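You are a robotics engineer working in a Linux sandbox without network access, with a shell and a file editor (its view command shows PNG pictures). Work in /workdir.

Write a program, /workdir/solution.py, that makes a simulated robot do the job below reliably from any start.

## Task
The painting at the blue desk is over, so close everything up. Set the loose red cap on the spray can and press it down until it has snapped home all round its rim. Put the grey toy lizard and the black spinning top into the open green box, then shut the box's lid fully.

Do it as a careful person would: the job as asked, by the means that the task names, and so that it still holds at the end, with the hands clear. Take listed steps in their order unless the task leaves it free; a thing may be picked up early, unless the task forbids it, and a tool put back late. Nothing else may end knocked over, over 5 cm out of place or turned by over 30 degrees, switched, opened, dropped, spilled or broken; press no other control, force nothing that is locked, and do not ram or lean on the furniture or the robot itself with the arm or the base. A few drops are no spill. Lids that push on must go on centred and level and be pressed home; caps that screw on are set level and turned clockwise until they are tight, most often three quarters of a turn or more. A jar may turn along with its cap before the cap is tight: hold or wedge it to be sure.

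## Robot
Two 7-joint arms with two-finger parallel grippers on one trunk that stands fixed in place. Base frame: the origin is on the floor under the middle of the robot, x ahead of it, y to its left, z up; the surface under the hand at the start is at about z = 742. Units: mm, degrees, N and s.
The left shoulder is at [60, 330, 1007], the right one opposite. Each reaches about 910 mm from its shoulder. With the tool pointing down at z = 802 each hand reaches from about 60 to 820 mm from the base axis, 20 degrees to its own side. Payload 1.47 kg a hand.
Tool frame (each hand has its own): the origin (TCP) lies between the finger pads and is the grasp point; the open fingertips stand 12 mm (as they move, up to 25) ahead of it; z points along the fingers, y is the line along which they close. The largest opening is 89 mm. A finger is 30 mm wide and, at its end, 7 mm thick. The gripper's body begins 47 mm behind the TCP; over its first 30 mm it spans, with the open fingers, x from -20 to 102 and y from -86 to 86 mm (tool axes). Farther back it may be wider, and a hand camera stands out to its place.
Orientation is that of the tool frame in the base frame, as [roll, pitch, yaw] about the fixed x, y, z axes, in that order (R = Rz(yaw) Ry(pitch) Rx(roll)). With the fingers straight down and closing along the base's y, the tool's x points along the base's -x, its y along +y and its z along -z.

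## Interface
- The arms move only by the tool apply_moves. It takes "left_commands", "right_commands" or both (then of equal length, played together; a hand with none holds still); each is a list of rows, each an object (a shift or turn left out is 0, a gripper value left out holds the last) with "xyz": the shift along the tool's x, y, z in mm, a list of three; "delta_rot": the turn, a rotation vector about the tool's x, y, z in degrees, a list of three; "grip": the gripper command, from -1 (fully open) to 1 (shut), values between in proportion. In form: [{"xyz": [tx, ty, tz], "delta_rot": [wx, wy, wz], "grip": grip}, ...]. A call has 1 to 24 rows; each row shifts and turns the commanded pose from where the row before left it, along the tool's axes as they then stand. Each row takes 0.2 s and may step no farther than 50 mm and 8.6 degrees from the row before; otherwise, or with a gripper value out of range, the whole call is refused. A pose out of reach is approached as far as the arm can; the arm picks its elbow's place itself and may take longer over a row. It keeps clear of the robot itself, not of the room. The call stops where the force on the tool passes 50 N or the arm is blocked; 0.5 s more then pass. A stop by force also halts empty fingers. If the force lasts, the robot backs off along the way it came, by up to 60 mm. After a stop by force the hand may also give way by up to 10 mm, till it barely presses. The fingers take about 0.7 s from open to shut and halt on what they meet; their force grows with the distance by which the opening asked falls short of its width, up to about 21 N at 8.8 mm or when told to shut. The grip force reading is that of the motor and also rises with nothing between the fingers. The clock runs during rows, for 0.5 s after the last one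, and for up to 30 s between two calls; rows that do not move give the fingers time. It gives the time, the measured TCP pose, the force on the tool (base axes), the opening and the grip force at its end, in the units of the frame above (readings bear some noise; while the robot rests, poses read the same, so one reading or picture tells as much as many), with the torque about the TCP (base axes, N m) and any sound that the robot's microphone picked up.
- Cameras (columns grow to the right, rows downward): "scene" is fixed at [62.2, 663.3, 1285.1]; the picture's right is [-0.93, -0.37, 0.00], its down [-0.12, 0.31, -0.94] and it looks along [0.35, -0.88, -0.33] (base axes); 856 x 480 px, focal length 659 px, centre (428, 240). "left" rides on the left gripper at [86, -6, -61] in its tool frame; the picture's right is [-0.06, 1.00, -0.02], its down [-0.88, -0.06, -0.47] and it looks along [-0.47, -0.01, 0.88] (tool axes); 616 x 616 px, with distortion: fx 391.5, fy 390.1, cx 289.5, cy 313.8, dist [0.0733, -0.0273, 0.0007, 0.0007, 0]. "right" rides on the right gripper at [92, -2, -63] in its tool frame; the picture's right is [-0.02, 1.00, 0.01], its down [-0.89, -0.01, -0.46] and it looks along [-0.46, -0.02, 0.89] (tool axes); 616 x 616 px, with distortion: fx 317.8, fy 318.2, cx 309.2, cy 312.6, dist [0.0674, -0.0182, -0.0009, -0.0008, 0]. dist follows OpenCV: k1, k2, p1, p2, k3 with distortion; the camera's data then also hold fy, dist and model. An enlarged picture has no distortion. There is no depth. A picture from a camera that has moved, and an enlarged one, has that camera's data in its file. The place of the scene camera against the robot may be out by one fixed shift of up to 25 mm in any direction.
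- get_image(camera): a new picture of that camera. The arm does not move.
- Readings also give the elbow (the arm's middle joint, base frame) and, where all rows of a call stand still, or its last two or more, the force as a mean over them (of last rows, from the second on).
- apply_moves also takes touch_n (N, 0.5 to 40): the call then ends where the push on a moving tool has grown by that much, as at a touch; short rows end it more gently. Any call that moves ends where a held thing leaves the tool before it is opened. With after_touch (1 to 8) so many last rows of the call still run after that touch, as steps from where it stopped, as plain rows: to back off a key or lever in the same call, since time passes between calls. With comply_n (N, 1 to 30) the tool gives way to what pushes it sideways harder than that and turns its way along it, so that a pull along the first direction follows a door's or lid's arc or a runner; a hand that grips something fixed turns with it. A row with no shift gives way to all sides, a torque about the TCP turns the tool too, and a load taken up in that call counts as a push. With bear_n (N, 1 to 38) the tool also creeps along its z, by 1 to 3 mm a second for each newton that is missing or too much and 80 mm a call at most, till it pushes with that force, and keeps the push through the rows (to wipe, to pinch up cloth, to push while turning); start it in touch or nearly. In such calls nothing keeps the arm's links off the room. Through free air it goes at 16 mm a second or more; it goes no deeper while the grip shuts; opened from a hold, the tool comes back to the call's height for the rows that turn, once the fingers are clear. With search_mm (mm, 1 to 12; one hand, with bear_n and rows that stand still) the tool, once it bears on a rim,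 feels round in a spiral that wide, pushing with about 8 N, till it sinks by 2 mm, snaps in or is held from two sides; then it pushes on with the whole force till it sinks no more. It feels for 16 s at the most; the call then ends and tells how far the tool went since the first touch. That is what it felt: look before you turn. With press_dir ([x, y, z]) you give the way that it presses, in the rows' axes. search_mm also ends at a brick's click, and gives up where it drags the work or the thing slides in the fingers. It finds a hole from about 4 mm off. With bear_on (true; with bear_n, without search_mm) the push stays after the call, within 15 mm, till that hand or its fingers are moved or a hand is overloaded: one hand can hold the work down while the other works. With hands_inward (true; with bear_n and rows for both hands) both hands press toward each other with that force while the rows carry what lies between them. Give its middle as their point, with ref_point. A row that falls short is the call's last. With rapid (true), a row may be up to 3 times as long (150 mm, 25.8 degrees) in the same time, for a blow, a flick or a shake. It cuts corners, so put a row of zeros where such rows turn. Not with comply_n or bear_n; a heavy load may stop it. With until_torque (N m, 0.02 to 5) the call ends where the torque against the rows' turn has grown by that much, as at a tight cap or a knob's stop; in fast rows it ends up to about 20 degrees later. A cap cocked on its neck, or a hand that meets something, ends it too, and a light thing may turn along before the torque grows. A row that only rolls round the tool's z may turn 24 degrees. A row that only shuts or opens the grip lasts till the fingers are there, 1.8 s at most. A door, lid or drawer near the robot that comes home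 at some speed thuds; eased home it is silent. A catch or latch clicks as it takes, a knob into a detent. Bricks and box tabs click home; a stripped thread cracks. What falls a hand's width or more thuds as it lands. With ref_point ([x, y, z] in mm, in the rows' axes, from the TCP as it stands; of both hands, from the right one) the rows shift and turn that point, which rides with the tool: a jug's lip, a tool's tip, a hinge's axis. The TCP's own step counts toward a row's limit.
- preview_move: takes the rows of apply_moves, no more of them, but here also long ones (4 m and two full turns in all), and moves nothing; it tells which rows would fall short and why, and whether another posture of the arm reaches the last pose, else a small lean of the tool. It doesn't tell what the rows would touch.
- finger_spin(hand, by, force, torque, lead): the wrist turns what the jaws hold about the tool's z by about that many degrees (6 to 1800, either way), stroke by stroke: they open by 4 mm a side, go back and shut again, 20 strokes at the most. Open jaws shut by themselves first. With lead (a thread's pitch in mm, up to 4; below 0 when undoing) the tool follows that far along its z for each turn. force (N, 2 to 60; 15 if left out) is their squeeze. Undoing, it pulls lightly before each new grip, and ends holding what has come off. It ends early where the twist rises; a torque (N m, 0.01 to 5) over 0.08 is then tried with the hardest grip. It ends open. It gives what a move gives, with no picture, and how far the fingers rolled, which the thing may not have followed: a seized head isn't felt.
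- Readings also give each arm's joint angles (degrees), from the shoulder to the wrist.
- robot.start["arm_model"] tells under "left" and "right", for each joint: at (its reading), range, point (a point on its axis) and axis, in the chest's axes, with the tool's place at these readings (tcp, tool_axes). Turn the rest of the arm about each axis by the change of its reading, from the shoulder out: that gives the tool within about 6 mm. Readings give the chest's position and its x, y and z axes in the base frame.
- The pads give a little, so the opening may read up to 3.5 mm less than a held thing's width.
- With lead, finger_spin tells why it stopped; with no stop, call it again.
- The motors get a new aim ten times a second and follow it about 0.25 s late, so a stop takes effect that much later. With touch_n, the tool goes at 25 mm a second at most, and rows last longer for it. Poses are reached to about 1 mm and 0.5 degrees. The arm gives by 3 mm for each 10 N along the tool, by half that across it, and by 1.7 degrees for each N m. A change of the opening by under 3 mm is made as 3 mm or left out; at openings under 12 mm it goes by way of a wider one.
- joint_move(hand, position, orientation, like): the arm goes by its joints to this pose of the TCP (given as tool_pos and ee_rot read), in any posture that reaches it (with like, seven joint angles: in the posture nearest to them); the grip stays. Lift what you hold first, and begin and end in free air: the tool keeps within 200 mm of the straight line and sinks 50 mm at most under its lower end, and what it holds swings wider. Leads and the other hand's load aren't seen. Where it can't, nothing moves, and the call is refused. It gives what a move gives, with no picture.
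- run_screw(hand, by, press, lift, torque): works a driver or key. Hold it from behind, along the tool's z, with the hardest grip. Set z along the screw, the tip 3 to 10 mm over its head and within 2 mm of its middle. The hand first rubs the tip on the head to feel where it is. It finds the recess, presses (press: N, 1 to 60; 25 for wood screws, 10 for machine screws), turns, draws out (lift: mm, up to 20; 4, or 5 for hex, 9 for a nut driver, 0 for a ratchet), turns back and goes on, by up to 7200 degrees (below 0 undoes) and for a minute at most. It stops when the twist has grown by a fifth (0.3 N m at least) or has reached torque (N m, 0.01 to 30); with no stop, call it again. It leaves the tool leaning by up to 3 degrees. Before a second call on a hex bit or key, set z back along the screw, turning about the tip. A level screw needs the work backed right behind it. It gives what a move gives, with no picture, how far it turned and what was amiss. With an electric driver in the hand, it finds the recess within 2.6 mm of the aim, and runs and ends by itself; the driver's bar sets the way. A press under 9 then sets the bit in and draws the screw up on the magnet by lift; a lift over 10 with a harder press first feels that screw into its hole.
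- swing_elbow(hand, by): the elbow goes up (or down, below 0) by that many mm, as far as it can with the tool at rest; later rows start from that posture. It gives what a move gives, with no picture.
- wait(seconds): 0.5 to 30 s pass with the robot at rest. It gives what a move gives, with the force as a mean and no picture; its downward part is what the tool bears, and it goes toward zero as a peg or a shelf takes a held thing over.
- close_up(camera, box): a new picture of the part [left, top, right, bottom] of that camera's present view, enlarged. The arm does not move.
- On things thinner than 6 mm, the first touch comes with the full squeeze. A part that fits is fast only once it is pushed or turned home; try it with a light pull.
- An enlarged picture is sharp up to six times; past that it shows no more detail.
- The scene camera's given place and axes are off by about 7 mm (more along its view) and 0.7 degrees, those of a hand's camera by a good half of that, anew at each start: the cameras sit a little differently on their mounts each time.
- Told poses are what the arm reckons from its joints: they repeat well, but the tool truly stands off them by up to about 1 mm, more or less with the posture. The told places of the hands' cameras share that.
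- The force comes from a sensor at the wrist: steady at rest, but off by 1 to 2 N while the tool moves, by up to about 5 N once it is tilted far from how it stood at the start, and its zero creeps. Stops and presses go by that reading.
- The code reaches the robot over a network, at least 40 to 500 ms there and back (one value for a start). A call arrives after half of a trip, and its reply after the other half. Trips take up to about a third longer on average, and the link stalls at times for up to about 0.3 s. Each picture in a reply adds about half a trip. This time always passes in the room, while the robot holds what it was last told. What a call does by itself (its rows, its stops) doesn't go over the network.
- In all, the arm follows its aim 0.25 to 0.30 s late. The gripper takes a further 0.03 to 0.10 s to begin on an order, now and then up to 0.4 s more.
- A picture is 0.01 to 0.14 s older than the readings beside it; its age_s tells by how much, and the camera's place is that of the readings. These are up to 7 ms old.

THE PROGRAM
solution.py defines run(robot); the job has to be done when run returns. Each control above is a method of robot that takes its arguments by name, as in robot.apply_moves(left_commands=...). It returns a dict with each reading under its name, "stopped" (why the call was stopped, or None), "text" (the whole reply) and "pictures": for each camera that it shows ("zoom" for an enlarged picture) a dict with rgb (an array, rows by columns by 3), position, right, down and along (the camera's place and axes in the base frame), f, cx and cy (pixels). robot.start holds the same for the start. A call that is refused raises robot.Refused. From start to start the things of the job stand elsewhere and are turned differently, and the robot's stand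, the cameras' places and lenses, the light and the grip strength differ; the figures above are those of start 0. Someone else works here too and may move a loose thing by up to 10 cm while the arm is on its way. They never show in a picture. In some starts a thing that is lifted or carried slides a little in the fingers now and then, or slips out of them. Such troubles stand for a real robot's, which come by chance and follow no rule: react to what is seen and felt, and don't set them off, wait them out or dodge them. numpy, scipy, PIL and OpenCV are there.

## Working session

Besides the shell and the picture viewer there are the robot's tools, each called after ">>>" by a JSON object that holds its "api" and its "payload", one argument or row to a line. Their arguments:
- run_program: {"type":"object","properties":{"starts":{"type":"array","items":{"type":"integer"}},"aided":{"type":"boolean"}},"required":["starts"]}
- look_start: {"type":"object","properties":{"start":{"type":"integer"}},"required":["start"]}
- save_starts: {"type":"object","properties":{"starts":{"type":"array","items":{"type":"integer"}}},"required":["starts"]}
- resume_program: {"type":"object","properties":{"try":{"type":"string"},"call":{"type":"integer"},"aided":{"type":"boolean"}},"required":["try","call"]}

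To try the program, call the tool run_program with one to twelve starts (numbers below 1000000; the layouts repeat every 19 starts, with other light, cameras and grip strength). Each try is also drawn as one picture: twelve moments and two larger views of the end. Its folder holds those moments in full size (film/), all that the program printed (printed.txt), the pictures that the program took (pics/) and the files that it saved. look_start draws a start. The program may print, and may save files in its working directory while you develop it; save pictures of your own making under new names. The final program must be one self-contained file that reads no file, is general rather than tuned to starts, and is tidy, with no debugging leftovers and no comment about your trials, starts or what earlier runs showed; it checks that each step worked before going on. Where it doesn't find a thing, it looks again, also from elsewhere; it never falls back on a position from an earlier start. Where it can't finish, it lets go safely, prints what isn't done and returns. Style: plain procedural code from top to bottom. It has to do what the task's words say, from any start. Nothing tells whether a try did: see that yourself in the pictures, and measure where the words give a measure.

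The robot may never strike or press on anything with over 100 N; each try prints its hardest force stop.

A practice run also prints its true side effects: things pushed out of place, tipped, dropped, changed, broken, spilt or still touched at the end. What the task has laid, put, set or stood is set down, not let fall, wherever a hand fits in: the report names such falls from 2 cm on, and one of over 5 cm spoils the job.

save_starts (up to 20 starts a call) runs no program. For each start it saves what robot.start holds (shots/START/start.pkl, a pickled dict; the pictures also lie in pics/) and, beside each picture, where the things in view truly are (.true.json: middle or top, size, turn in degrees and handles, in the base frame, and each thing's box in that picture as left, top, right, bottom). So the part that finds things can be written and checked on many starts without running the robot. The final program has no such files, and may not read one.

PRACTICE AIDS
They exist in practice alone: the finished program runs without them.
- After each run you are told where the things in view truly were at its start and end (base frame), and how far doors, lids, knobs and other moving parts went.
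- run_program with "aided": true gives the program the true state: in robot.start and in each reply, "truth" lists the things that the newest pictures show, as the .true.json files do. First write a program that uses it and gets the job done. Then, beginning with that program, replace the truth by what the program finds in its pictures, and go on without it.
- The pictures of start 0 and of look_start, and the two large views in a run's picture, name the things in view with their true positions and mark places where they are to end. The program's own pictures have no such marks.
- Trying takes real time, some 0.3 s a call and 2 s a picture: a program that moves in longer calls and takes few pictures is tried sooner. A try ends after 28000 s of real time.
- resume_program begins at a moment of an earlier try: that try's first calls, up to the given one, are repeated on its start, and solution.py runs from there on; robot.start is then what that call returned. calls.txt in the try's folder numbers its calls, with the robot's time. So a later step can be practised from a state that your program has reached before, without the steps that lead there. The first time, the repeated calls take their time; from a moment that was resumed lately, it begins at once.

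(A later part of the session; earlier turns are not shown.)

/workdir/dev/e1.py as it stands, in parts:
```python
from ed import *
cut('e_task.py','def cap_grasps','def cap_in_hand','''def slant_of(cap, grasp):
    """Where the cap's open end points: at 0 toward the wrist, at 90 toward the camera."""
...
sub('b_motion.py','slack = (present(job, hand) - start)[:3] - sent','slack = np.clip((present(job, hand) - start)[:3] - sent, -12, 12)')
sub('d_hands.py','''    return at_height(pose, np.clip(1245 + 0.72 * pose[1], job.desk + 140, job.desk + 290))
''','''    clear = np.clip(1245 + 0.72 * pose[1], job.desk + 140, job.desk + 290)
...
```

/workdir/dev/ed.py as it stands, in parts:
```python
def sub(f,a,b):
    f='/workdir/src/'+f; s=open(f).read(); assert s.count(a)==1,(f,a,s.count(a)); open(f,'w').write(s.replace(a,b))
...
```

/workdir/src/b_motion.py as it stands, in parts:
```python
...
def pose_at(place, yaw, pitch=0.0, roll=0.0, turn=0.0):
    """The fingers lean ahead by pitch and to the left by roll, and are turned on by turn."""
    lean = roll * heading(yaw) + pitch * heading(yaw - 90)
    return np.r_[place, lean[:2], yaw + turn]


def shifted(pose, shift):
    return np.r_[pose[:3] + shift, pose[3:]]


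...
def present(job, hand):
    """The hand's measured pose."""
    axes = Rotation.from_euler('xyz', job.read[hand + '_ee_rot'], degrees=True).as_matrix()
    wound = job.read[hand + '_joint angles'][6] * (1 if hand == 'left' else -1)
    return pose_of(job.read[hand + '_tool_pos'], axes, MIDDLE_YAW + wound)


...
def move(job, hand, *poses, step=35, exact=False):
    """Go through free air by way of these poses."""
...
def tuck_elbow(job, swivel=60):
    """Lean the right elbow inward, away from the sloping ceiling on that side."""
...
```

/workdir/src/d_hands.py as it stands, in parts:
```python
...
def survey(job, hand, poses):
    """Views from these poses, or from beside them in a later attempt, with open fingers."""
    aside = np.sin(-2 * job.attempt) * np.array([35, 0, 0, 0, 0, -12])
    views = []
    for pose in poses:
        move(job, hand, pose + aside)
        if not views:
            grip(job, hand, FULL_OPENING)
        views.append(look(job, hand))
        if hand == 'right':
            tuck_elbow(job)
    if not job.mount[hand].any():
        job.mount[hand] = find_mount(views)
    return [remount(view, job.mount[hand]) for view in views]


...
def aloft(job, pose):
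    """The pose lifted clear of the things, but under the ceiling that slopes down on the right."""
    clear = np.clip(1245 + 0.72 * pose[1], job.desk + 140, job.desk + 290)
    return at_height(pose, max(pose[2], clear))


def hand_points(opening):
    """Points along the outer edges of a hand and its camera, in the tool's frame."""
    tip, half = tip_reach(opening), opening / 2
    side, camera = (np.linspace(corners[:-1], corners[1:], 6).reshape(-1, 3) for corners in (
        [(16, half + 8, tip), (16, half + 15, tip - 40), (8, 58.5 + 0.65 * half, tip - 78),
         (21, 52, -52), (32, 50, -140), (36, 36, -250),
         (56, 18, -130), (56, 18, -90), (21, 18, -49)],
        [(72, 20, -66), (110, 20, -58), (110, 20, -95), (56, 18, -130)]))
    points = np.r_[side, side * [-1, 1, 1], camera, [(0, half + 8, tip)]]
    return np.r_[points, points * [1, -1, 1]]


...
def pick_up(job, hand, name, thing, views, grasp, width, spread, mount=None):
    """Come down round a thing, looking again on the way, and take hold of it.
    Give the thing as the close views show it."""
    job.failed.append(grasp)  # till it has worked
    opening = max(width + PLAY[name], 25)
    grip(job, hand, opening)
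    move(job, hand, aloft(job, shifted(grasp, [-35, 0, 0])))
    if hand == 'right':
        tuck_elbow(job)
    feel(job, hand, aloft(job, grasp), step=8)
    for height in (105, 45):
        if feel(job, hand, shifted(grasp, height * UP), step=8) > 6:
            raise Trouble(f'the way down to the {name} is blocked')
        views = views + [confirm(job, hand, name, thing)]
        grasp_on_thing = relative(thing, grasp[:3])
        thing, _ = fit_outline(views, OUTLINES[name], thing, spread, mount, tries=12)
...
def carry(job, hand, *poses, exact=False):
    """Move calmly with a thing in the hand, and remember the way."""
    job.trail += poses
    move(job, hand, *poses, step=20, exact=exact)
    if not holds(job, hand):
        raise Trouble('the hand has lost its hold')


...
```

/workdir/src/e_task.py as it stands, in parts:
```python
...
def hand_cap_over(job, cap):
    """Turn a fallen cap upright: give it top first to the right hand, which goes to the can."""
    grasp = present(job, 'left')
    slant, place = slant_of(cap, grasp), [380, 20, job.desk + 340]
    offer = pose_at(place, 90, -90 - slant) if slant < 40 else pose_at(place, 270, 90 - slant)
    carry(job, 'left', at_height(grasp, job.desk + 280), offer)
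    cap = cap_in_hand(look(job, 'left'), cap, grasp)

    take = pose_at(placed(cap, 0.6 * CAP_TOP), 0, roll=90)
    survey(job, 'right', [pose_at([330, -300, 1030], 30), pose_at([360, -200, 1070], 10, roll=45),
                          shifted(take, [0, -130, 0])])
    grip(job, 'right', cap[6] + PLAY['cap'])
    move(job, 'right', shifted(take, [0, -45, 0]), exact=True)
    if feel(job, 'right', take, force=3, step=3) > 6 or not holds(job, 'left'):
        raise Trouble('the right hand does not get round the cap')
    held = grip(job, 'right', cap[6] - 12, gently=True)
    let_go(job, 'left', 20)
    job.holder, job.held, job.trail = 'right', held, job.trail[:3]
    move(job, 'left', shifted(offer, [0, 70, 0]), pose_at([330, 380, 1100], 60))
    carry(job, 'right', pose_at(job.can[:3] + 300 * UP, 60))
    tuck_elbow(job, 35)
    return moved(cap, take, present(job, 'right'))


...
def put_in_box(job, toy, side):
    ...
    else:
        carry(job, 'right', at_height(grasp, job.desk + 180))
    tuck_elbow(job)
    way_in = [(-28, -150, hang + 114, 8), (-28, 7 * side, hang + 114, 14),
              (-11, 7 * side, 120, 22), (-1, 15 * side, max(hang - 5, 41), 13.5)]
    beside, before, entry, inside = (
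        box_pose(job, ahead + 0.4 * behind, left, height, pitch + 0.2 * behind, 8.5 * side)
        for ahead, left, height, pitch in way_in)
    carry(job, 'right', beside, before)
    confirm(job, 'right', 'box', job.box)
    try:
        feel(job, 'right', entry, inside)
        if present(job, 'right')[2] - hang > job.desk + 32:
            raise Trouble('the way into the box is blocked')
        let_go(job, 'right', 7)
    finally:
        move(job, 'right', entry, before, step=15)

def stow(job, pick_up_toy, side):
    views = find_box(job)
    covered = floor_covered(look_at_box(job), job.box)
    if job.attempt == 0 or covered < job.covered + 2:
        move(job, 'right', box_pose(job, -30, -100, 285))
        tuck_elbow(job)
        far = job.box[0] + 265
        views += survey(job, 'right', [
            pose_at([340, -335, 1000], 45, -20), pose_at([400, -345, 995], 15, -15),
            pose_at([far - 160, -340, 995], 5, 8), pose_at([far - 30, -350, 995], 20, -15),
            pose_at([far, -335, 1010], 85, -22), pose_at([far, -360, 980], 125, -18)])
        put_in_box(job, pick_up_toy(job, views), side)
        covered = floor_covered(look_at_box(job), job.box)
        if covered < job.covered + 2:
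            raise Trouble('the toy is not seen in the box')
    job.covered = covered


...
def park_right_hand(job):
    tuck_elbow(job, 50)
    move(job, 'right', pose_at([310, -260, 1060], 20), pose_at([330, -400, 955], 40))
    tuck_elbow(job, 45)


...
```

```bash
cd /workdir/dev; export OMP_NUM_THREADS=1; python - <<'E'
from ed import *
sub('e_task.py','''    tuck_elbow(job)
    way_in = [(-28, -150, hang + 114, 8), (-28, 7 * side, hang + 114, 14),
''','''    way_in = [(-36, -150, hang + 118, 8), (-34, 7 * side, hang + 118, 15),
''')
sub('e_task.py','''    carry(job, 'right', beside, before)
''','''    carry(job, 'right', beside)
    tuck_elbow(job, 65)
    carry(job, 'right', before)
''')
sub('e_task.py','''    tuck_elbow(job, 50)
    move(job, 'right', pose_at([310, -260, 1060], 20), pose_at([330, -400, 955], 40))
''','''    for pose in (pose_at([310, -260, 1060], 20), pose_at([330, -400, 955], 40)):
        tuck_elbow(job, 50)
        move(job, 'right', pose)
''')
sub('e_task.py','pose_at([360, -200, 1070], 10, roll=45)','pose_at([360, -175, 1055], 10, roll=45)')
sub('e_task.py','[380, 20, job.desk + 340]','[380, 20, job.desk + 350]')
sub('e_task.py','''        far = job.box[0] + 265
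        views += survey(job, 'right', [
            pose_at([340, -335, 1000], 45, -20), pose_at([400, -345, 995], 15, -15),
            pose_at([far - 160, -340, 995], 5, 8), pose_at([far - 30, -350, 995], 20, -15),
''','''        far, right = job.box[0] + 265, min(job.box[1] - 150, -340)
        views += survey(job, 'right', [
            pose_at([340, -335, 1000], 45, -20), pose_at([400, right - 5, 995], 15, -15),
            pose_at([far - 160, right, 995], 5, 8), pose_at([far - 30, -350, 995], 20, -15),
''')
sub('d_hands.py','''        move(job, hand, pose + aside)
''','''        travel(job, hand, pose + aside)
''')
sub('d_hands.py','''    move(job, hand, aloft(job, shifted(grasp, [-35, 0, 0])))
''','''    travel(job, hand, aloft(job, shifted(grasp, [-35, 0, 0])))
''')
sub('d_hands.py','''def hand_points(opening):''','''def travel(job, hand, pose):
    """Go to a pose, staying aloft all the way."""
    way = np.linspace(present(job, hand), pose, 4)[1:]
    move(job, hand, *(aloft(job, passed) for passed in way))


def hand_points(opening):''')
E
time python mock.py 0 354
```

```text
l | back_off:167 | q1 0 (#132, 1/96) | q3 5 (#132, 1/96) | q7 0 (#132, 4/96)
l | change_hands:319 | q1 0 (#188, 5/354) | q3 6 (#132, 1/354)
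l | hand_cap_over:85<cap_the_can:144 | q1 2 (#188, 1/22) | q7 1 (#54, 4/22) | -swivel -110 (#54, 1/22)
l | hand_cap_over:98<cap_the_can:144 | q1 0 (#20, 1/22) | q3 0 (#20, 1/22) | q6 7 (#188, 1/22) | q7 3 (#188, 1/22)
l | pick_up:115<pick_up_cap:36<cap_the_can:139 | q1 0 (#132, 2/44) | q7 1 (#54, 4/44)
l | pick_up:115<pick_up_cap:38<cap_the_can:139 | q7 0 (#56, 14/354)
l | pick_up:117<pick_up_cap:36<cap_the_can:139 | q1 0 (#132, 2/44) | q7 0 (#54, 6/44)
l | pick_up:117<pick_up_cap:38<cap_the_can:139 | q7 0 (#71, 22/354)
l | pick_up:123<pick_up_cap:36<cap_the_can:139 | q1 0 (#132, 1/44) | q7 0 (#54, 5/44)
l | pick_up:123<pick_up_cap:38<cap_the_can:139 | q7 0 (#189, 14/354)
l | pick_up:126<pick_up_cap:36<cap_the_can:139 | q1 0 (#132, 1/44) | q7 0 (#54, 6/44)
l | pick_up:126<pick_up_cap:38<cap_the_can:139 | q7 0 (#49, 23/354)
l | pick_up_cap:46<cap_the_can:139 | q1 0 (#132, 1/354) | q7 0 (#189, 21/354)
l | press_cap_home:109<cap_the_can:150 | q1 0 (#188, 5/354) | q3 3 (#20, 1/354) | q6 3 (#188, 1/354)
l | press_cap_home:114<cap_the_can:150 | q1 0 (#20, 5/354)
l | press_cap_home:115<cap_the_can:150 | q1 0 (#20, 4/354)
l | press_cap_home:118<cap_the_can:150 | q1 0 (#132, 5/354)
l | press_cap_home:119<cap_the_can:150 | q1 0 (#188, 5/354)
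l | set_cap_on_can:67<cap_the_can:141 | q1 0 (#132, 1/347) | q7 0 (#132, 13/347)
l | travel:53<cap_the_can:130 | q1 0 (#132, 4/354) | q3 8 (#132, 1/354) | q7 0 (#132, 8/354)
l | travel:53<pick_up:112<pick_up_cap:36<cap_the_can:139 | q1 0 (#132, 2/44) | q3 5 (#132, 1/44) | q7 0 (#132, 4/44)
l | travel:53<pick_up:112<pick_up_cap:38<cap_the_can:139 | q7 0 (#56, 8/354)
r | back_off:167 | q1 0 (#296, 7/178) | box 2 (#91, 1/178) | ceil 9 (#269, 5/178) | -swivel -111 (#242, 1/178)
r | back_off:167<cap_the_can:148 | q7 0 (#258, 4/22)
r | hand_cap_over:92<cap_the_can:144 | ceil -47 (#235, 1/22)
r | hand_cap_over:93<cap_the_can:144 | ceil -43 (#235, 1/22)
r | hand_cap_over:99<cap_the_can:144 | q3 0 (#235, 1/22) | q7 0 (#235, 1/22) | ceil -38 (#235, 1/22) | -swivel -139 (#20, 22/22)
r | look_at_box:173<stow:274 | q7 6 (#260, 1/354)
r | park_right_hand:314<cap_the_can:149 | q3 0 (#235, 1/22) | q7 0 (#235, 5/22) | ceil -27 (#235, 3/22)
r | park_right_hand:314<get_ready:308 | ceil -27 (#6, 318/354) | hceil -12 (#49, 192/354)
r | pick_up:115<pick_up_lizard:210<stow:273 | q1 0 (#116, 26/354) | q7 5 (#265, 1/354) | ceil 17 (#309, 18/354)
r | pick_up:115<pick_up_top:226<stow:273 | q7 0 (#134, 1/354) | ceil 19 (#33, 5/354) | -swivel -123 (#134, 1/354)
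r | pick_up:117<pick_up_lizard:210<stow:273 | q1 0 (#1, 27/354) | q7 5 (#265, 1/354) | box 1 (#33, 1/354) | ceil 26 (#309, 2/354)
r | pick_up:117<pick_up_top:226<stow:273 | q7 1 (#134, 1/354) | box 0 (#12, 1/354) | ceil 29 (#33, 1/354)
r | pick_up:123<pick_up_lizard:210<stow:273 | q1 0 (#1, 14/354) | box 1 (#33, 1/354)
r | pick_up:123<pick_up_top:226<stow:273 | q7 3 (#134, 1/354) | box 1 (#12, 1/354)
r | pick_up:126<pick_up_lizard:210<stow:273 | q1 0 (#1, 15/354) | box 0 (#258, 13/354)
r | pick_up:126<pick_up_top:226<stow:273 | q7 3 (#134, 1/354) | box 0 (#22, 5/354)
r | put_in_box:236<stow:273 | q1 0 (#1, 15/354) | q7 3 (#134, 1/354)
r | put_in_box:243<stow:273 | box 1 (#185, 10/85)
r | put_in_box:249<stow:273 | q2 0 (#83, 6/354) | -swivel -120 (#83, 11/354)
r | put_in_box:251<stow:273 | q7 5 (#260, 1/354)
r | put_in_box:254<stow:273 | q7 5 (#260, 1/354) | box 1 (#83, 48/354)
r | put_in_box:259<stow:273 | q7 4 (#260, 1/354)
r | set_cap_on_can:67<cap_the_can:144 | q7 0 (#188, 5/22)
r | set_cap_on_can:72<cap_the_can:144 | q7 0 (#188, 3/22)
r | set_cap_on_can:73<cap_the_can:144 | q7 0 (#188, 3/22) | box 1 (#81, 2/22)
r | travel:53<find_box:167<stow:263 | ceil 18 (#269, 2/354) | -swivel -117 (#233, 3/354)
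r | travel:53<hand_cap_over:89<cap_the_can:144 | q3 2 (#235, 1/22) | ceil -41 (#235, 10/22)
r | travel:53<pick_up:112<pick_up_lizard:210<stow:273 | q1 6 (#296, 1/354) | ceil 17 (#309, 18/354)
r | travel:53<pick_up:112<pick_up_top:226<stow:273 | q7 0 (#134, 1/354) | ceil 17 (#33, 5/354) | -swivel -113 (#164, 1/354)
r | travel:53<stow:269 | ceil 21 (#346, 18/354)
r | tuck_elbow:176<hand_cap_over:100<cap_the_can:144 | q7 3 (#235, 1/22)
r | tuck_elbow:176<hand_cap_over:89<cap_the_can:144 | ceil 16 (#33, 6/22)
r | tuck_elbow:176<park_right_hand:313<cap_the_can:149 | q7 0 (#258, 3/22)
r | tuck_elbow:176<park_right_hand:313<get_ready:308 | q7 0 (#34, 30/144) | ceil -48 (#21, 108/144) | hceil -30 (#21, 60/144)
r | tuck_elbow:176<pick_up:114<pick_up_top:226<stow:273 | q7 0 (#134, 1/56) | ceil 23 (#33, 2/56)
r | tuck_elbow:176<unwind:185<get_ready:306 | ceil 26 (#16, 6/12)
r | unwind:183<get_ready:306 | ceil 3 (#16, 6/12) | -swivel -117 (#45, 6/12)
353 Done: the can is capped, both toys are in the box, and its lid is shut [0, 1, 2, 3, 4, 5]
1 Not done: putting the spinning top into the box; shutting the box [233]
55 cap_the_can: shoved [3, 7, 16, 17, 22, 23]
1 cap_the_can: the fingers do not get round the cap [235]
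1 cap_the_can: the left hand cannot reach  [132]
1 cap_the_can: the right hand cannot reach  [235]
1 cap_the_can: the way down to the cap is blocked [132]
51 cap_the_can: what was held has slipped from the fingers [3, 12, 20, 22, 32, 33]
92 stow: shoved [0, 1, 2, 13, 14, 20]
1 stow: the way down to the lizard is blocked [296]
114 stow: what was held has slipped from the fingers [2, 3, 8, 11, 12, 18]
rows 711.1214689265537
real	2m15.259s
user	4m17.882s
sys	0m1.140s
```

```bash
cd /workdir/dev; export OMP_NUM_THREADS=1; python mock.py one 235 | grep "^right" | head -12 | cut -c1-170; echo; python mock.py one 132 | grep -v "^right\|\] 0$" | head -42 | cut -c1-170; echo;  python mock.py one 260 | awk 'NR==1 || /put_in_box|look_at_box.*274/ || /^stow/' | grep -v "\] 0$"| head -14 | cut -c1-150
```

```text
right swing tuck_elbow:176<park_right_hand:313<get_ready:308 [ 439 -322 1106] [-77 -41  52 110  31  96 150] [40 -4  2 50]
right park_right_hand:314<get_ready:308 [ 309 -259 1059] [-52 -63  36 134  32 101 133] [40  9 14 68]
right park_right_hand:314<get_ready:308 [ 330 -400  954] [-56 -47  35 150  26  73 100] [40 67 68 35]
right swing tuck_elbow:176<park_right_hand:315<get_ready:308 [ 330 -400  954] [-68 -55  43 149  35  78  91] [40 82 69 48]
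right travel:53<hand_cap_over:89<cap_the_can:144 [ 298 -299 1030] [-58 -68  35 142  33 100 102] [40 72 66 70]
right hand_cap_over:89<cap_the_can:144 [ 298 -300 1029] [-58 -68  35 142  33 100 102] 0
right travel:53<hand_cap_over:89<cap_the_can:144 [ 328 -174 1055] [-62 -49  38 138  61 117 128] [17 36 62 45]
right swing tuck_elbow:176<hand_cap_over:89<cap_the_can:144 [ 328 -175 1055] [-83 -65  44 136  67 137 118] [19 43 97 71]
right travel:53<hand_cap_over:89<cap_the_can:144 [ 348 -128 1090] [-78 -50  53 155 101 140 131] [ 18  44 101  45]
right swing tuck_elbow:176<hand_cap_over:89<cap_the_can:144 [ 348 -128 1090] [-89 -65  59 156 114 156 138] [ 40 122 171  62]
right hand_cap_over:91<cap_the_can:144 [ 348 -128 1090] [-89 -65  59 156 114 156 138] 0
right hand_cap_over:92<cap_the_can:144 [ 379  -43 1090] [-72 -60  65 153 128 135 157] [ 40 142 189  59]

[478.6 -44.7 747.    0.    0.   16.6   1. ]
left travel:53<cap_the_can:130 [ 385  160 1074] [  63  -25  -28  120  -11   82 -140] [ 40 245 238 -17]
left travel:53<cap_the_can:130 [ 455  139 1065] [  58   11  -44   89   16  102 -155] [ 40 254 273   9]
left travel:53<cap_the_can:130 [ 384   89 1075] [  70  -17  -29  114   -8   80 -126] [ 40 242 234 -11]
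left travel:53<cap_the_can:130 [ 385   90 1074] [ 64 -16 -23 114  -6  80 -80] [ 40 241 227  -8]
left travel:53<cap_the_can:130 [ 384   89 1074] [ 58 -15 -18 114  -5  80 -34] [ 40 240 228  -6]
left travel:53<cap_the_can:130 [ 384   90 1075] [ 52 -15 -14 114  -3  80  10] [ 40 239 227  -5]
left travel:53<pick_up:112<pick_up_cap:38<cap_the_can:139 [ 483  198 1037] [  54    0  -40  103    4   85 -154] [ 40 244 232   0]
left pick_up:115<pick_up_cap:38<cap_the_can:139 [ 518  198 1037] [  51    9  -41   95   10   87 -159] [ 40 301 321   7]
left pick_up:117<pick_up_cap:38<cap_the_can:139 [518 198 891] [  50   16  -39  112   15   65 -164] [ 40 310 330  10]
cap_the_can: shoved
left back_off:167 [ 518  198 1037] [  51    9  -41   95   10   87 -159] [ 40 301 321   7]
left travel:53<cap_the_can:130 [ 353  159 1075] [  59  -29  -21  124  -10   83 -127] [ 40 283 277 -16]
left travel:53<cap_the_can:130 [ 423  140 1065] [  57    2  -37   97   12   99 -139] [ 40 260 272   2]
left travel:53<cap_the_can:130 [ 353   89 1075] [  64  -20  -20  118   -7   81 -112] [ 40 245 233 -10]
left travel:53<cap_the_can:130 [ 353   90 1074] [ 57 -20 -14 118  -5  80 -67] [ 40 244 229  -7]
left travel:53<cap_the_can:130 [ 353   89 1075] [ 50 -19  -8 118  -3  80 -22] [ 40 243 232  -4]
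left travel:53<cap_the_can:130 [ 353   89 1075] [ 43 -19  -3 118  -1  80  22] [ 40 242 229  -1]
left travel:53<pick_up:112<pick_up_cap:38<cap_the_can:139 [ 482  264 1037] [  65  -28  -47  125  -24   66 -163] [ 40 247 235 -27]
left pick_up:115<pick_up_cap:38<cap_the_can:139 [ 517  264 1036] [  70  -20  -54  119  -19   64 -168] [ 40 375 361 -21]
left pick_up:117<pick_up_cap:38<cap_the_can:139 [517 264 891] [  86   -9  -78  135  -14   37 -173] [ 40 384 370  -9]
left pick_up:117<pick_up_cap:38<cap_the_can:139 [517 264 831] [ 120  -14 -114  137  -25   28 -165] [ 40 405 487 -13]
left pick_up:123<pick_up_cap:38<cap_the_can:139 [517 264 832] [ 120  -14 -113  137  -25   28 -165] [ 40 423 527 -13]
left pick_up:126<pick_up_cap:38<cap_the_can:139 [517 264 786] [ 132  -21 -128  137  -38   23 -155] [ 40 430 537 -16]
left pick_up_cap:46<cap_the_can:139 [517 264 846] [ 115  -11 -108  137  -19   30 -169] [ 40 415 516 -11]
left set_cap_on_can:67<cap_the_can:141 [444 241 966] [  65  -31  -46  139  -30   57 -149] [ 40 403 409 -27] the held thing left the tool
cap_the_can: what was held has slipped from the fingers
left back_off:167 [ 444  242 1037] [  65  -34  -41  130  -27   69 -150] [ 40 371 351 -30]
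left travel:53<cap_the_can:130 [ 411  187 1075] [  72  -26  -39  118  -16   83 -151] [ 40 294 287 -24]
left travel:53<cap_the_can:130 [ 481  167 1064] [  63   20  -59   83   22  107 -174] [ 40 260 288  20]
left travel:53<cap_the_can:130 [ 411  117 1075] [  84  -19  -44  112  -13   81 -135] [ 40 256 249 -19]
left travel:53<cap_the_can:130 [ 411  118 1074] [ 76 -17 -38 112 -10  81 -91] [ 40 255 242 -14]
left travel:53<cap_the_can:130 [ 411  117 1075] [ 69 -16 -32 113  -8  80 -46] [ 40 254 242 -11]
left travel:53<cap_the_can:130 [ 411  117 1075] [ 62 -15 -27 113  -7  80   0] [ 40 253 242  -9]
left travel:53<pick_up:112<pick_up_cap:36<cap_the_can:139 [ 417  233 1037] [ 73 -33 -45 125 -23  80 -98] [ 40 259 249 -32]
left pick_up:115<pick_up_cap:36<cap_the_can:139 [ 452  233 1037] [  77  -26  -52  119  -21   78 -103] [ 40 346 338 -27]
left pick_up:117<pick_up_cap:36<cap_the_can:139 [452 233 891] [  83  -17  -67  136  -20   51 -106] [ 40 355 347 -17]
left pick_up:117<pick_up_cap:36<cap_the_can:139 [452 233 831] [ 120    2 -106  141    4   38 -125] [ 40 367 464   2]
cap_the_can: the way down to the cap is blocked
left back_off:167 [ 457  232 1037] [ 132   25 -129  120   20   75 -140] [ 40 322 338  25]
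left travel:53<cap_the_can:130 [ 394  187 1075] [ 164   26 -149  120   13   82 -173] [ 40 276 289  19]
left travel:53<cap_the_can:130 [ 464  167 1065] [ 163  -10 -142   89    4  101 -152] [ 40 271 290  -7]

[ 384.2 -116.6  742.     0.     0.   -18.9    1. ]
right put_in_box:236<stow:273 [ 404 -306  801] [-77 -53  83 153  77  60  87] [ 40 160 156  53]
right put_in_box:249<stow:273 [ 301 -246  884] [-39 -80  54 167  62  83 141] [ 40 207 214  74]
right put_in_box:251<stow:273 [354 -98 884] [-38 -83  72 150  77  77 161] [ 14 219 227  85]
right put_in_box:254<stow:273 [ 388 -102  782] [-47 -83  91 147  96  69 154] [  8 313 314  83]
right put_in_box:259<stow:273 [354 -98 884] [-37 -83  72 150  77  76 161] [ 11 302 308  85]
right look_at_box:173<stow:274 [ 374 -113 1022] [-66 -50  65 113  46 106 162] [ 18 152 186  60]
right put_in_box:236<stow:273 [ 404 -306  832] [-75 -60  76 152  75  70  88] [ 40 213 219  61]
right put_in_box:249<stow:273 [ 301 -246  915] [-45 -89  58 156  52  92 145] [ 25 224 216  90]
right swing tuck_elbow:176<put_in_box:250<stow:273 [ 301 -246  915] [-36 -75  55 157  44  80 154] [ 39 216 220  73]
right put_in_box:251<stow:273 [ 349 -112  915] [-40 -74  70 139  53  78 170] [ 23 226 231  79]
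right put_in_box:254<stow:273 [ 378 -130  792] [-49 -75  91 142  70  65 164] [  4 277 322  75]
right put_in_box:259<stow:273 [ 349 -112  915] [-40 -74  70 139  52  78 170] [  8 269 312  78]
right look_at_box:173<stow:274 [ 374 -113 1022] [-60 -42  65 114  41 101 167] [ 12 147 186  50]Exception ignored on flushing sys.stdout:
BrokenPipeError: [Errno 32] Broken pipe
```

```bash
cd /workdir; ls; ls src dev runs | head -150; cat build.sh; wc -l src/*
```

```text
__pycache__
build.sh
dev
pics
runs
shots
solution.py
src
start0
tab.py
v
dev:
arm.py
base.py
cam.py
capsets.py
clear.pkl
conf.py
cover.py
data.py
drops.py
e1.py
ed.py
feas.pkl
inhand.py
kin.py
lay.py
lg.py
mock.py
mont.py
mounts.pkl
mounts_joint.pkl
mounts_sift.pkl
o1.txt
old_hands.py
old_things.py
opt_box.py
opt_box2.py
opt_box3.py
opt_box4.py
opt_box5.py
opt_way.py
pv.py
room.py
seg.py
show.py
sift_camera.py
simarm.py
sm.py
src_030
src_031
src_before_flow
src_before_handover
src_before_map
t1.py
t2.py
t_arm.py
t_block.py
t_box0.py
t_box1.py
t_cal.py
t_cal2.py
t_cal3.py
t_cap.py
t_cap0.py
t_cap23.py
t_clear.py
t_clear2.py
t_clear3.py
t_edge.py
t_feas.py
t_feas2.py
t_feas3.py
t_find.py
t_fing.py
t_fing2.py
t_free.py
t_hid.py
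t_hollow.py
t_in.py
t_joint.py
t_lbox.py
t_liz.py
t_liz2.py
t_m3.py
t_m4.py
t_mask.py
t_mount.py
t_near.py
t_near2.py
t_null.py
t_plan.py
t_prof.py
t_ref.py
t_rel.py
t_room.py
t_shove.py
t_top0.py
t_toymap.py
t_toys.py
world.py
worlds.pkl

runs:
002_start0
003_start5
004_start5
005_start0
006_start0
007_start0
008_start0
011_start0
012_start0
013_start0
013_start1
014_start14
014_start16
014_start2
014_start3
015_start0
015_start1
015_start10
015_start11
015_start14
015_start4
015_start5
015_start6
016_start14
016_start7
017_start12
017_start13
017_start15
017_start7
017_start8
017_start9
018_start15
018_start17
018_start18
018_start9
019_start19
019_start20
019_start21
019_start22
020_start20
020_start22
021_start20
021_start22
022_start23
022_start24
022_start27
022_start31
023_start24
023_start25
023_start26
023_start27
023_start28
023_start29
024_start26
024_start27
024_start28
024_start30
cd /workdir/src; cat a_head.py b_motion.py c_camera.py c_shapes.py c_things.py d_hands.py e_task.py "$@" > ../solution.py; python -m py_compile ../solution.py; wc -l ../solution.py
   33 src/a_head.py
  186 src/b_motion.py
  119 src/c_camera.py
   73 src/c_shapes.py
  232 src/c_things.py
    7 src/c_truth.py
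  167 src/d_hands.py
  165 src/d_task0.py
  360 src/e_task.py
   99 src/z_dbg.py
   24 src/z_test.py
 1465 total
```

```bash
cd /workdir; cat src/a_head.py src/b_motion.py
```

```text
"""Cap the spray can, put the grey lizard and the spinning top into the green box, and shut it.

The left hand does the cap, the right hand the toys and the box's lid. Things are found by
fitting simple models to pictures of the hand cameras. Units: mm, degrees, N; base frame.
"""
from itertools import product
from types import SimpleNamespace

import cv2
import numpy as np
from scipy import ndimage
from scipy.spatial import cKDTree
from scipy.spatial.transform import Rotation

UP = np.array([0.0, 0.0, 1.0])
FINGERS_DOWN = np.diag([-1.0, 1.0, -1.0])
FULL_OPENING = 88.7
SHOULDER = {'left': np.array([60.0, 330.0, 1007.0]), 'right': np.array([60.0, -330.0, 1007.0])}
ARM_SPAN = 175, 642  # how near to its shoulder a wrist gets, and how far from it
WRIST_BACK, WRIST_ASIDE = 247, 76  # from the TCP
RED, GREEN = 0, 1
MIDDLE_YAW = 145.0  # a hand's yaw with its wrist in the middle of its one turn of travel
ROUGH_DESK = 742.0  # only seeds the first search, which measures the desk's height
CAN_AREA = (200, -200), (620, 400)  # the part of the desk that the left hand reaches
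TOY_AREA = (190, -720), (880, 40)  # the part that the right hand reaches
PLAY = {'cap': 12, 'lizard': 10, 'top': 12}  # by how much the fingers open wider than the thing
TOPPLED = 60  # a cap that leans more than this is turned upright with both hands
ATTEMPTS = 10


class Trouble(Exception):
    """A step cannot go on as planned."""


# ---------------------------------------------------------------- moving the hands
# A pose is [x, y, z, lean_x, lean_y, yaw]: fingers down, turned by yaw, then leant over by a
# level rotation vector. At yaw 0 the hand's camera is on the robot's side and looks ahead.

def heading(yaw):
    return np.array([np.cos(np.radians(yaw)), np.sin(np.radians(yaw)), 0.0])


def bearing(way):
    return np.degrees(np.arctan2(way[1], way[0]))


def unit(vectors):
    return vectors / (np.linalg.norm(vectors, axis=-1, keepdims=True) + 1e-12)


def pose_at(place, yaw, pitch=0.0, roll=0.0, turn=0.0):
    """The fingers lean ahead by pitch and to the left by roll, and are turned on by turn."""
    lean = roll * heading(yaw) + pitch * heading(yaw - 90)
    return np.r_[place, lean[:2], yaw + turn]


def shifted(pose, shift):
    return np.r_[pose[:3] + shift, pose[3:]]


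def at_height(pose, z):
    return np.r_[pose[:2], z, pose[3:]]


def axes_of(pose):
    lean = Rotation.from_rotvec([pose[3], pose[4], 0], degrees=True)
    return (lean * Rotation.from_euler('z', pose[5], degrees=True)).as_matrix() @ FINGERS_DOWN


def pose_of(place, axes, near_yaw):
    hinge = np.cross(-UP, axes[:, 2])
    sine = np.linalg.norm(hinge) + 1e-12
    lean = hinge / sine * np.arctan2(sine, -axes[2, 2])
    yaw = bearing(-Rotation.from_rotvec(-lean).apply(axes[:, 0]))
    return np.r_[place, np.degrees(lean[:2]), (yaw - near_yaw + 180) % 360 + near_yaw - 180]


def lean_of(pose):
    return np.hypot(pose[3], pose[4])


def moved(rider, start, end):
    """Where a pose or a thing ends up that rides along with a move from start to end."""
    turn = axes_of(end) @ axes_of(start).T
    place = end[:3] + turn @ (rider[:3] - start[:3])
    return np.r_[pose_of(place, turn @ axes_of(rider), rider[5]), rider[6:]]


def present(job, hand):
    """The hand's measured pose."""
    axes = Rotation.from_euler('xyz', job.read[hand + '_ee_rot'], degrees=True).as_matrix()
    wound = job.read[hand + '_joint angles'][6] * (1 if hand == 'left' else -1)
    return pose_of(job.read[hand + '_tool_pos'], axes, MIDDLE_YAW + wound)


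def note(job, reply):
    """Keep a reply's readings and sounds; give why the call stopped, if it did."""
    job.read.update(reply)
    job.heard += str(reply.get('heard') or '')
    if 'left the tool' in (reply['stopped'] or ''):
        job.holder = None
        raise Trouble('what was held has slipped from the fingers')
    return reply['stopped']


def play(job, hand, rows, **options):
    for first in range(0, len(rows), 24):
        stopped = note(job, job.robot.apply_moves(**{hand + '_commands': rows[first:first + 24]},
                                                  **options))
        if stopped:
            return stopped
    return None


def rows_along(poses, step):
    rows = []
    for start, end in zip(poses, poses[1:]):
        way = end - start
        count = int(max(np.linalg.norm(way[:3]) / step, np.linalg.norm(way[3:]) / 8)) + 1
        line = np.linspace(start, end, count + 1)
        for here, there in zip(line, line[1:]):
            back = axes_of(here).T
            turn = Rotation.from_matrix(back @ axes_of(there)).as_rotvec(degrees=True)
            rows.append({'xyz': (back @ (there - here)[:3]).tolist(), 'delta_rot': turn.tolist()})
    return rows


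def is_at(job, hand, pose, within):
    miss = present(job, hand) - pose
    return np.linalg.norm(miss[:3]) < within and np.linalg.norm(miss[3:]) < within / 2


def arm_to(hand, pose):
    """The line from the shoulder to the wrist."""
    along = axes_of(pose)[:, 2]
    line = pose[:3] - WRIST_BACK * along - SHOULDER[hand]
    return line - WRIST_ASIDE * unit(line - line @ along * along)


def in_reach(hand, pose):
    """The pose, with the fingers leaning over if the wrist cannot get that near or that far."""
    line = arm_to(hand, pose)
    span = np.linalg.norm(line)
    lean = np.degrees((span - np.clip(span, *ARM_SPAN)) / WRIST_BACK)
    return pose + np.r_[0, 0, 0, lean * heading(bearing(line) - 90)]


def move(job, hand, *poses, step=35, exact=False):
    """Go through free air by way of these poses."""
    poses = [in_reach(hand, pose) for pose in poses]
    stopped = play(job, hand, rows_along([present(job, hand), *poses], step))
    for _ in range(2):
        if not stopped and not is_at(job, hand, poses[-1], 0.8 if exact else 5):
            stopped = play(job, hand, rows_along([present(job, hand), poses[-1]], step))
    if stopped or not is_at(job, hand, poses[-1], 8):
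        raise Trouble(stopped or f'the {hand} hand cannot reach {np.round(poses[-1][:3])}')


def feel(job, hand, *poses, force=4, step=4):
    """Go slowly till something is touched; give the distance left to the last pose."""
    poses = [in_reach(hand, pose) for pose in poses]
    play(job, hand, rows_along([present(job, hand), *poses], step), touch_n=force)
    return np.linalg.norm((poses[-1] - present(job, hand))[:3])


def press(job, hand, force, sound):
    """From a touch, push straight down till the sound is heard or the force is met; ease off."""
    start, sent = present(job, hand), np.zeros(3)
    back = axes_of(start).T
    rest = job.read[hand + '_wrist_force'][2]
    heard = job.heard.count(sound)
    for _ in range(30):
        was_heard = job.heard.count(sound) > heard
        shift = np.r_[(start - present(job, hand))[:2], -2.0]
        if play(job, hand, [{'xyz': (back @ shift).tolist()}, {}, {}]):
            return
        sent += shift
        push = job.read[hand + '_wrist_force'][2] - min(rest, 2)
        if was_heard or push > force or start[2] - present(job, hand)[2] > 14:
            break
    slack = (present(job, hand) - start)[:3] - sent
    slack = unit(slack) * min(np.linalg.norm(slack), abs(push))  # the arm gives under 1 mm a newton
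    play(job, hand, [{'xyz': (back @ slack / 6).tolist()}] * 6)


def grip(job, hand, opening, gently=False):
    """Drive the fingers to an opening; give the one that they reach."""
    now = job.read[hand + '_grip_width']
    count = int(abs(opening - now) / 3.2) if gently else 1
    widths = np.linspace(now, opening, max(count, 1) + 1)[1:]
    play(job, hand, [{'grip': float(np.clip(1 - 2 * w / FULL_OPENING, -1, 1))} for w in widths])
    return job.read[hand + '_grip_width']


def tip_reach(opening):
    """How far the fingertips stand ahead of the TCP: the fingers swing on 55 mm links."""
    return np.sqrt(55 ** 2 - (opening / 2 - 8.9) ** 2) - 30


def tuck_elbow(job, swivel=60):
    """Lean the right elbow inward, away from the sloping ceiling on that side."""
    line = arm_to('right', present(job, 'right'))
    inward = np.cross(UP, line) / np.linalg.norm(line[:2])
    upward = np.cross(line, inward) / np.linalg.norm(line)
    elbow = job.read['right_elbow'] - SHOULDER['right']
    radius = np.hypot(elbow @ inward, elbow @ upward)
    rise = (radius * np.cos(np.radians(swivel)) - elbow @ upward) * upward[2]
    if elbow @ inward > 15 and abs(rise) > 25:
        note(job, job.robot.swing_elbow(hand='right', by=float(rise)))


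def unwind(job, hand):
    """Turn a wrist that is wound to the wrong end of its travel nearly once round."""
    if present(job, hand)[5] > 220:
        for _ in range(2):
            play(job, hand, [{'delta_rot': [0, 0, 10]}] * 15)
            if hand == 'right':
                tuck_elbow(job)
```

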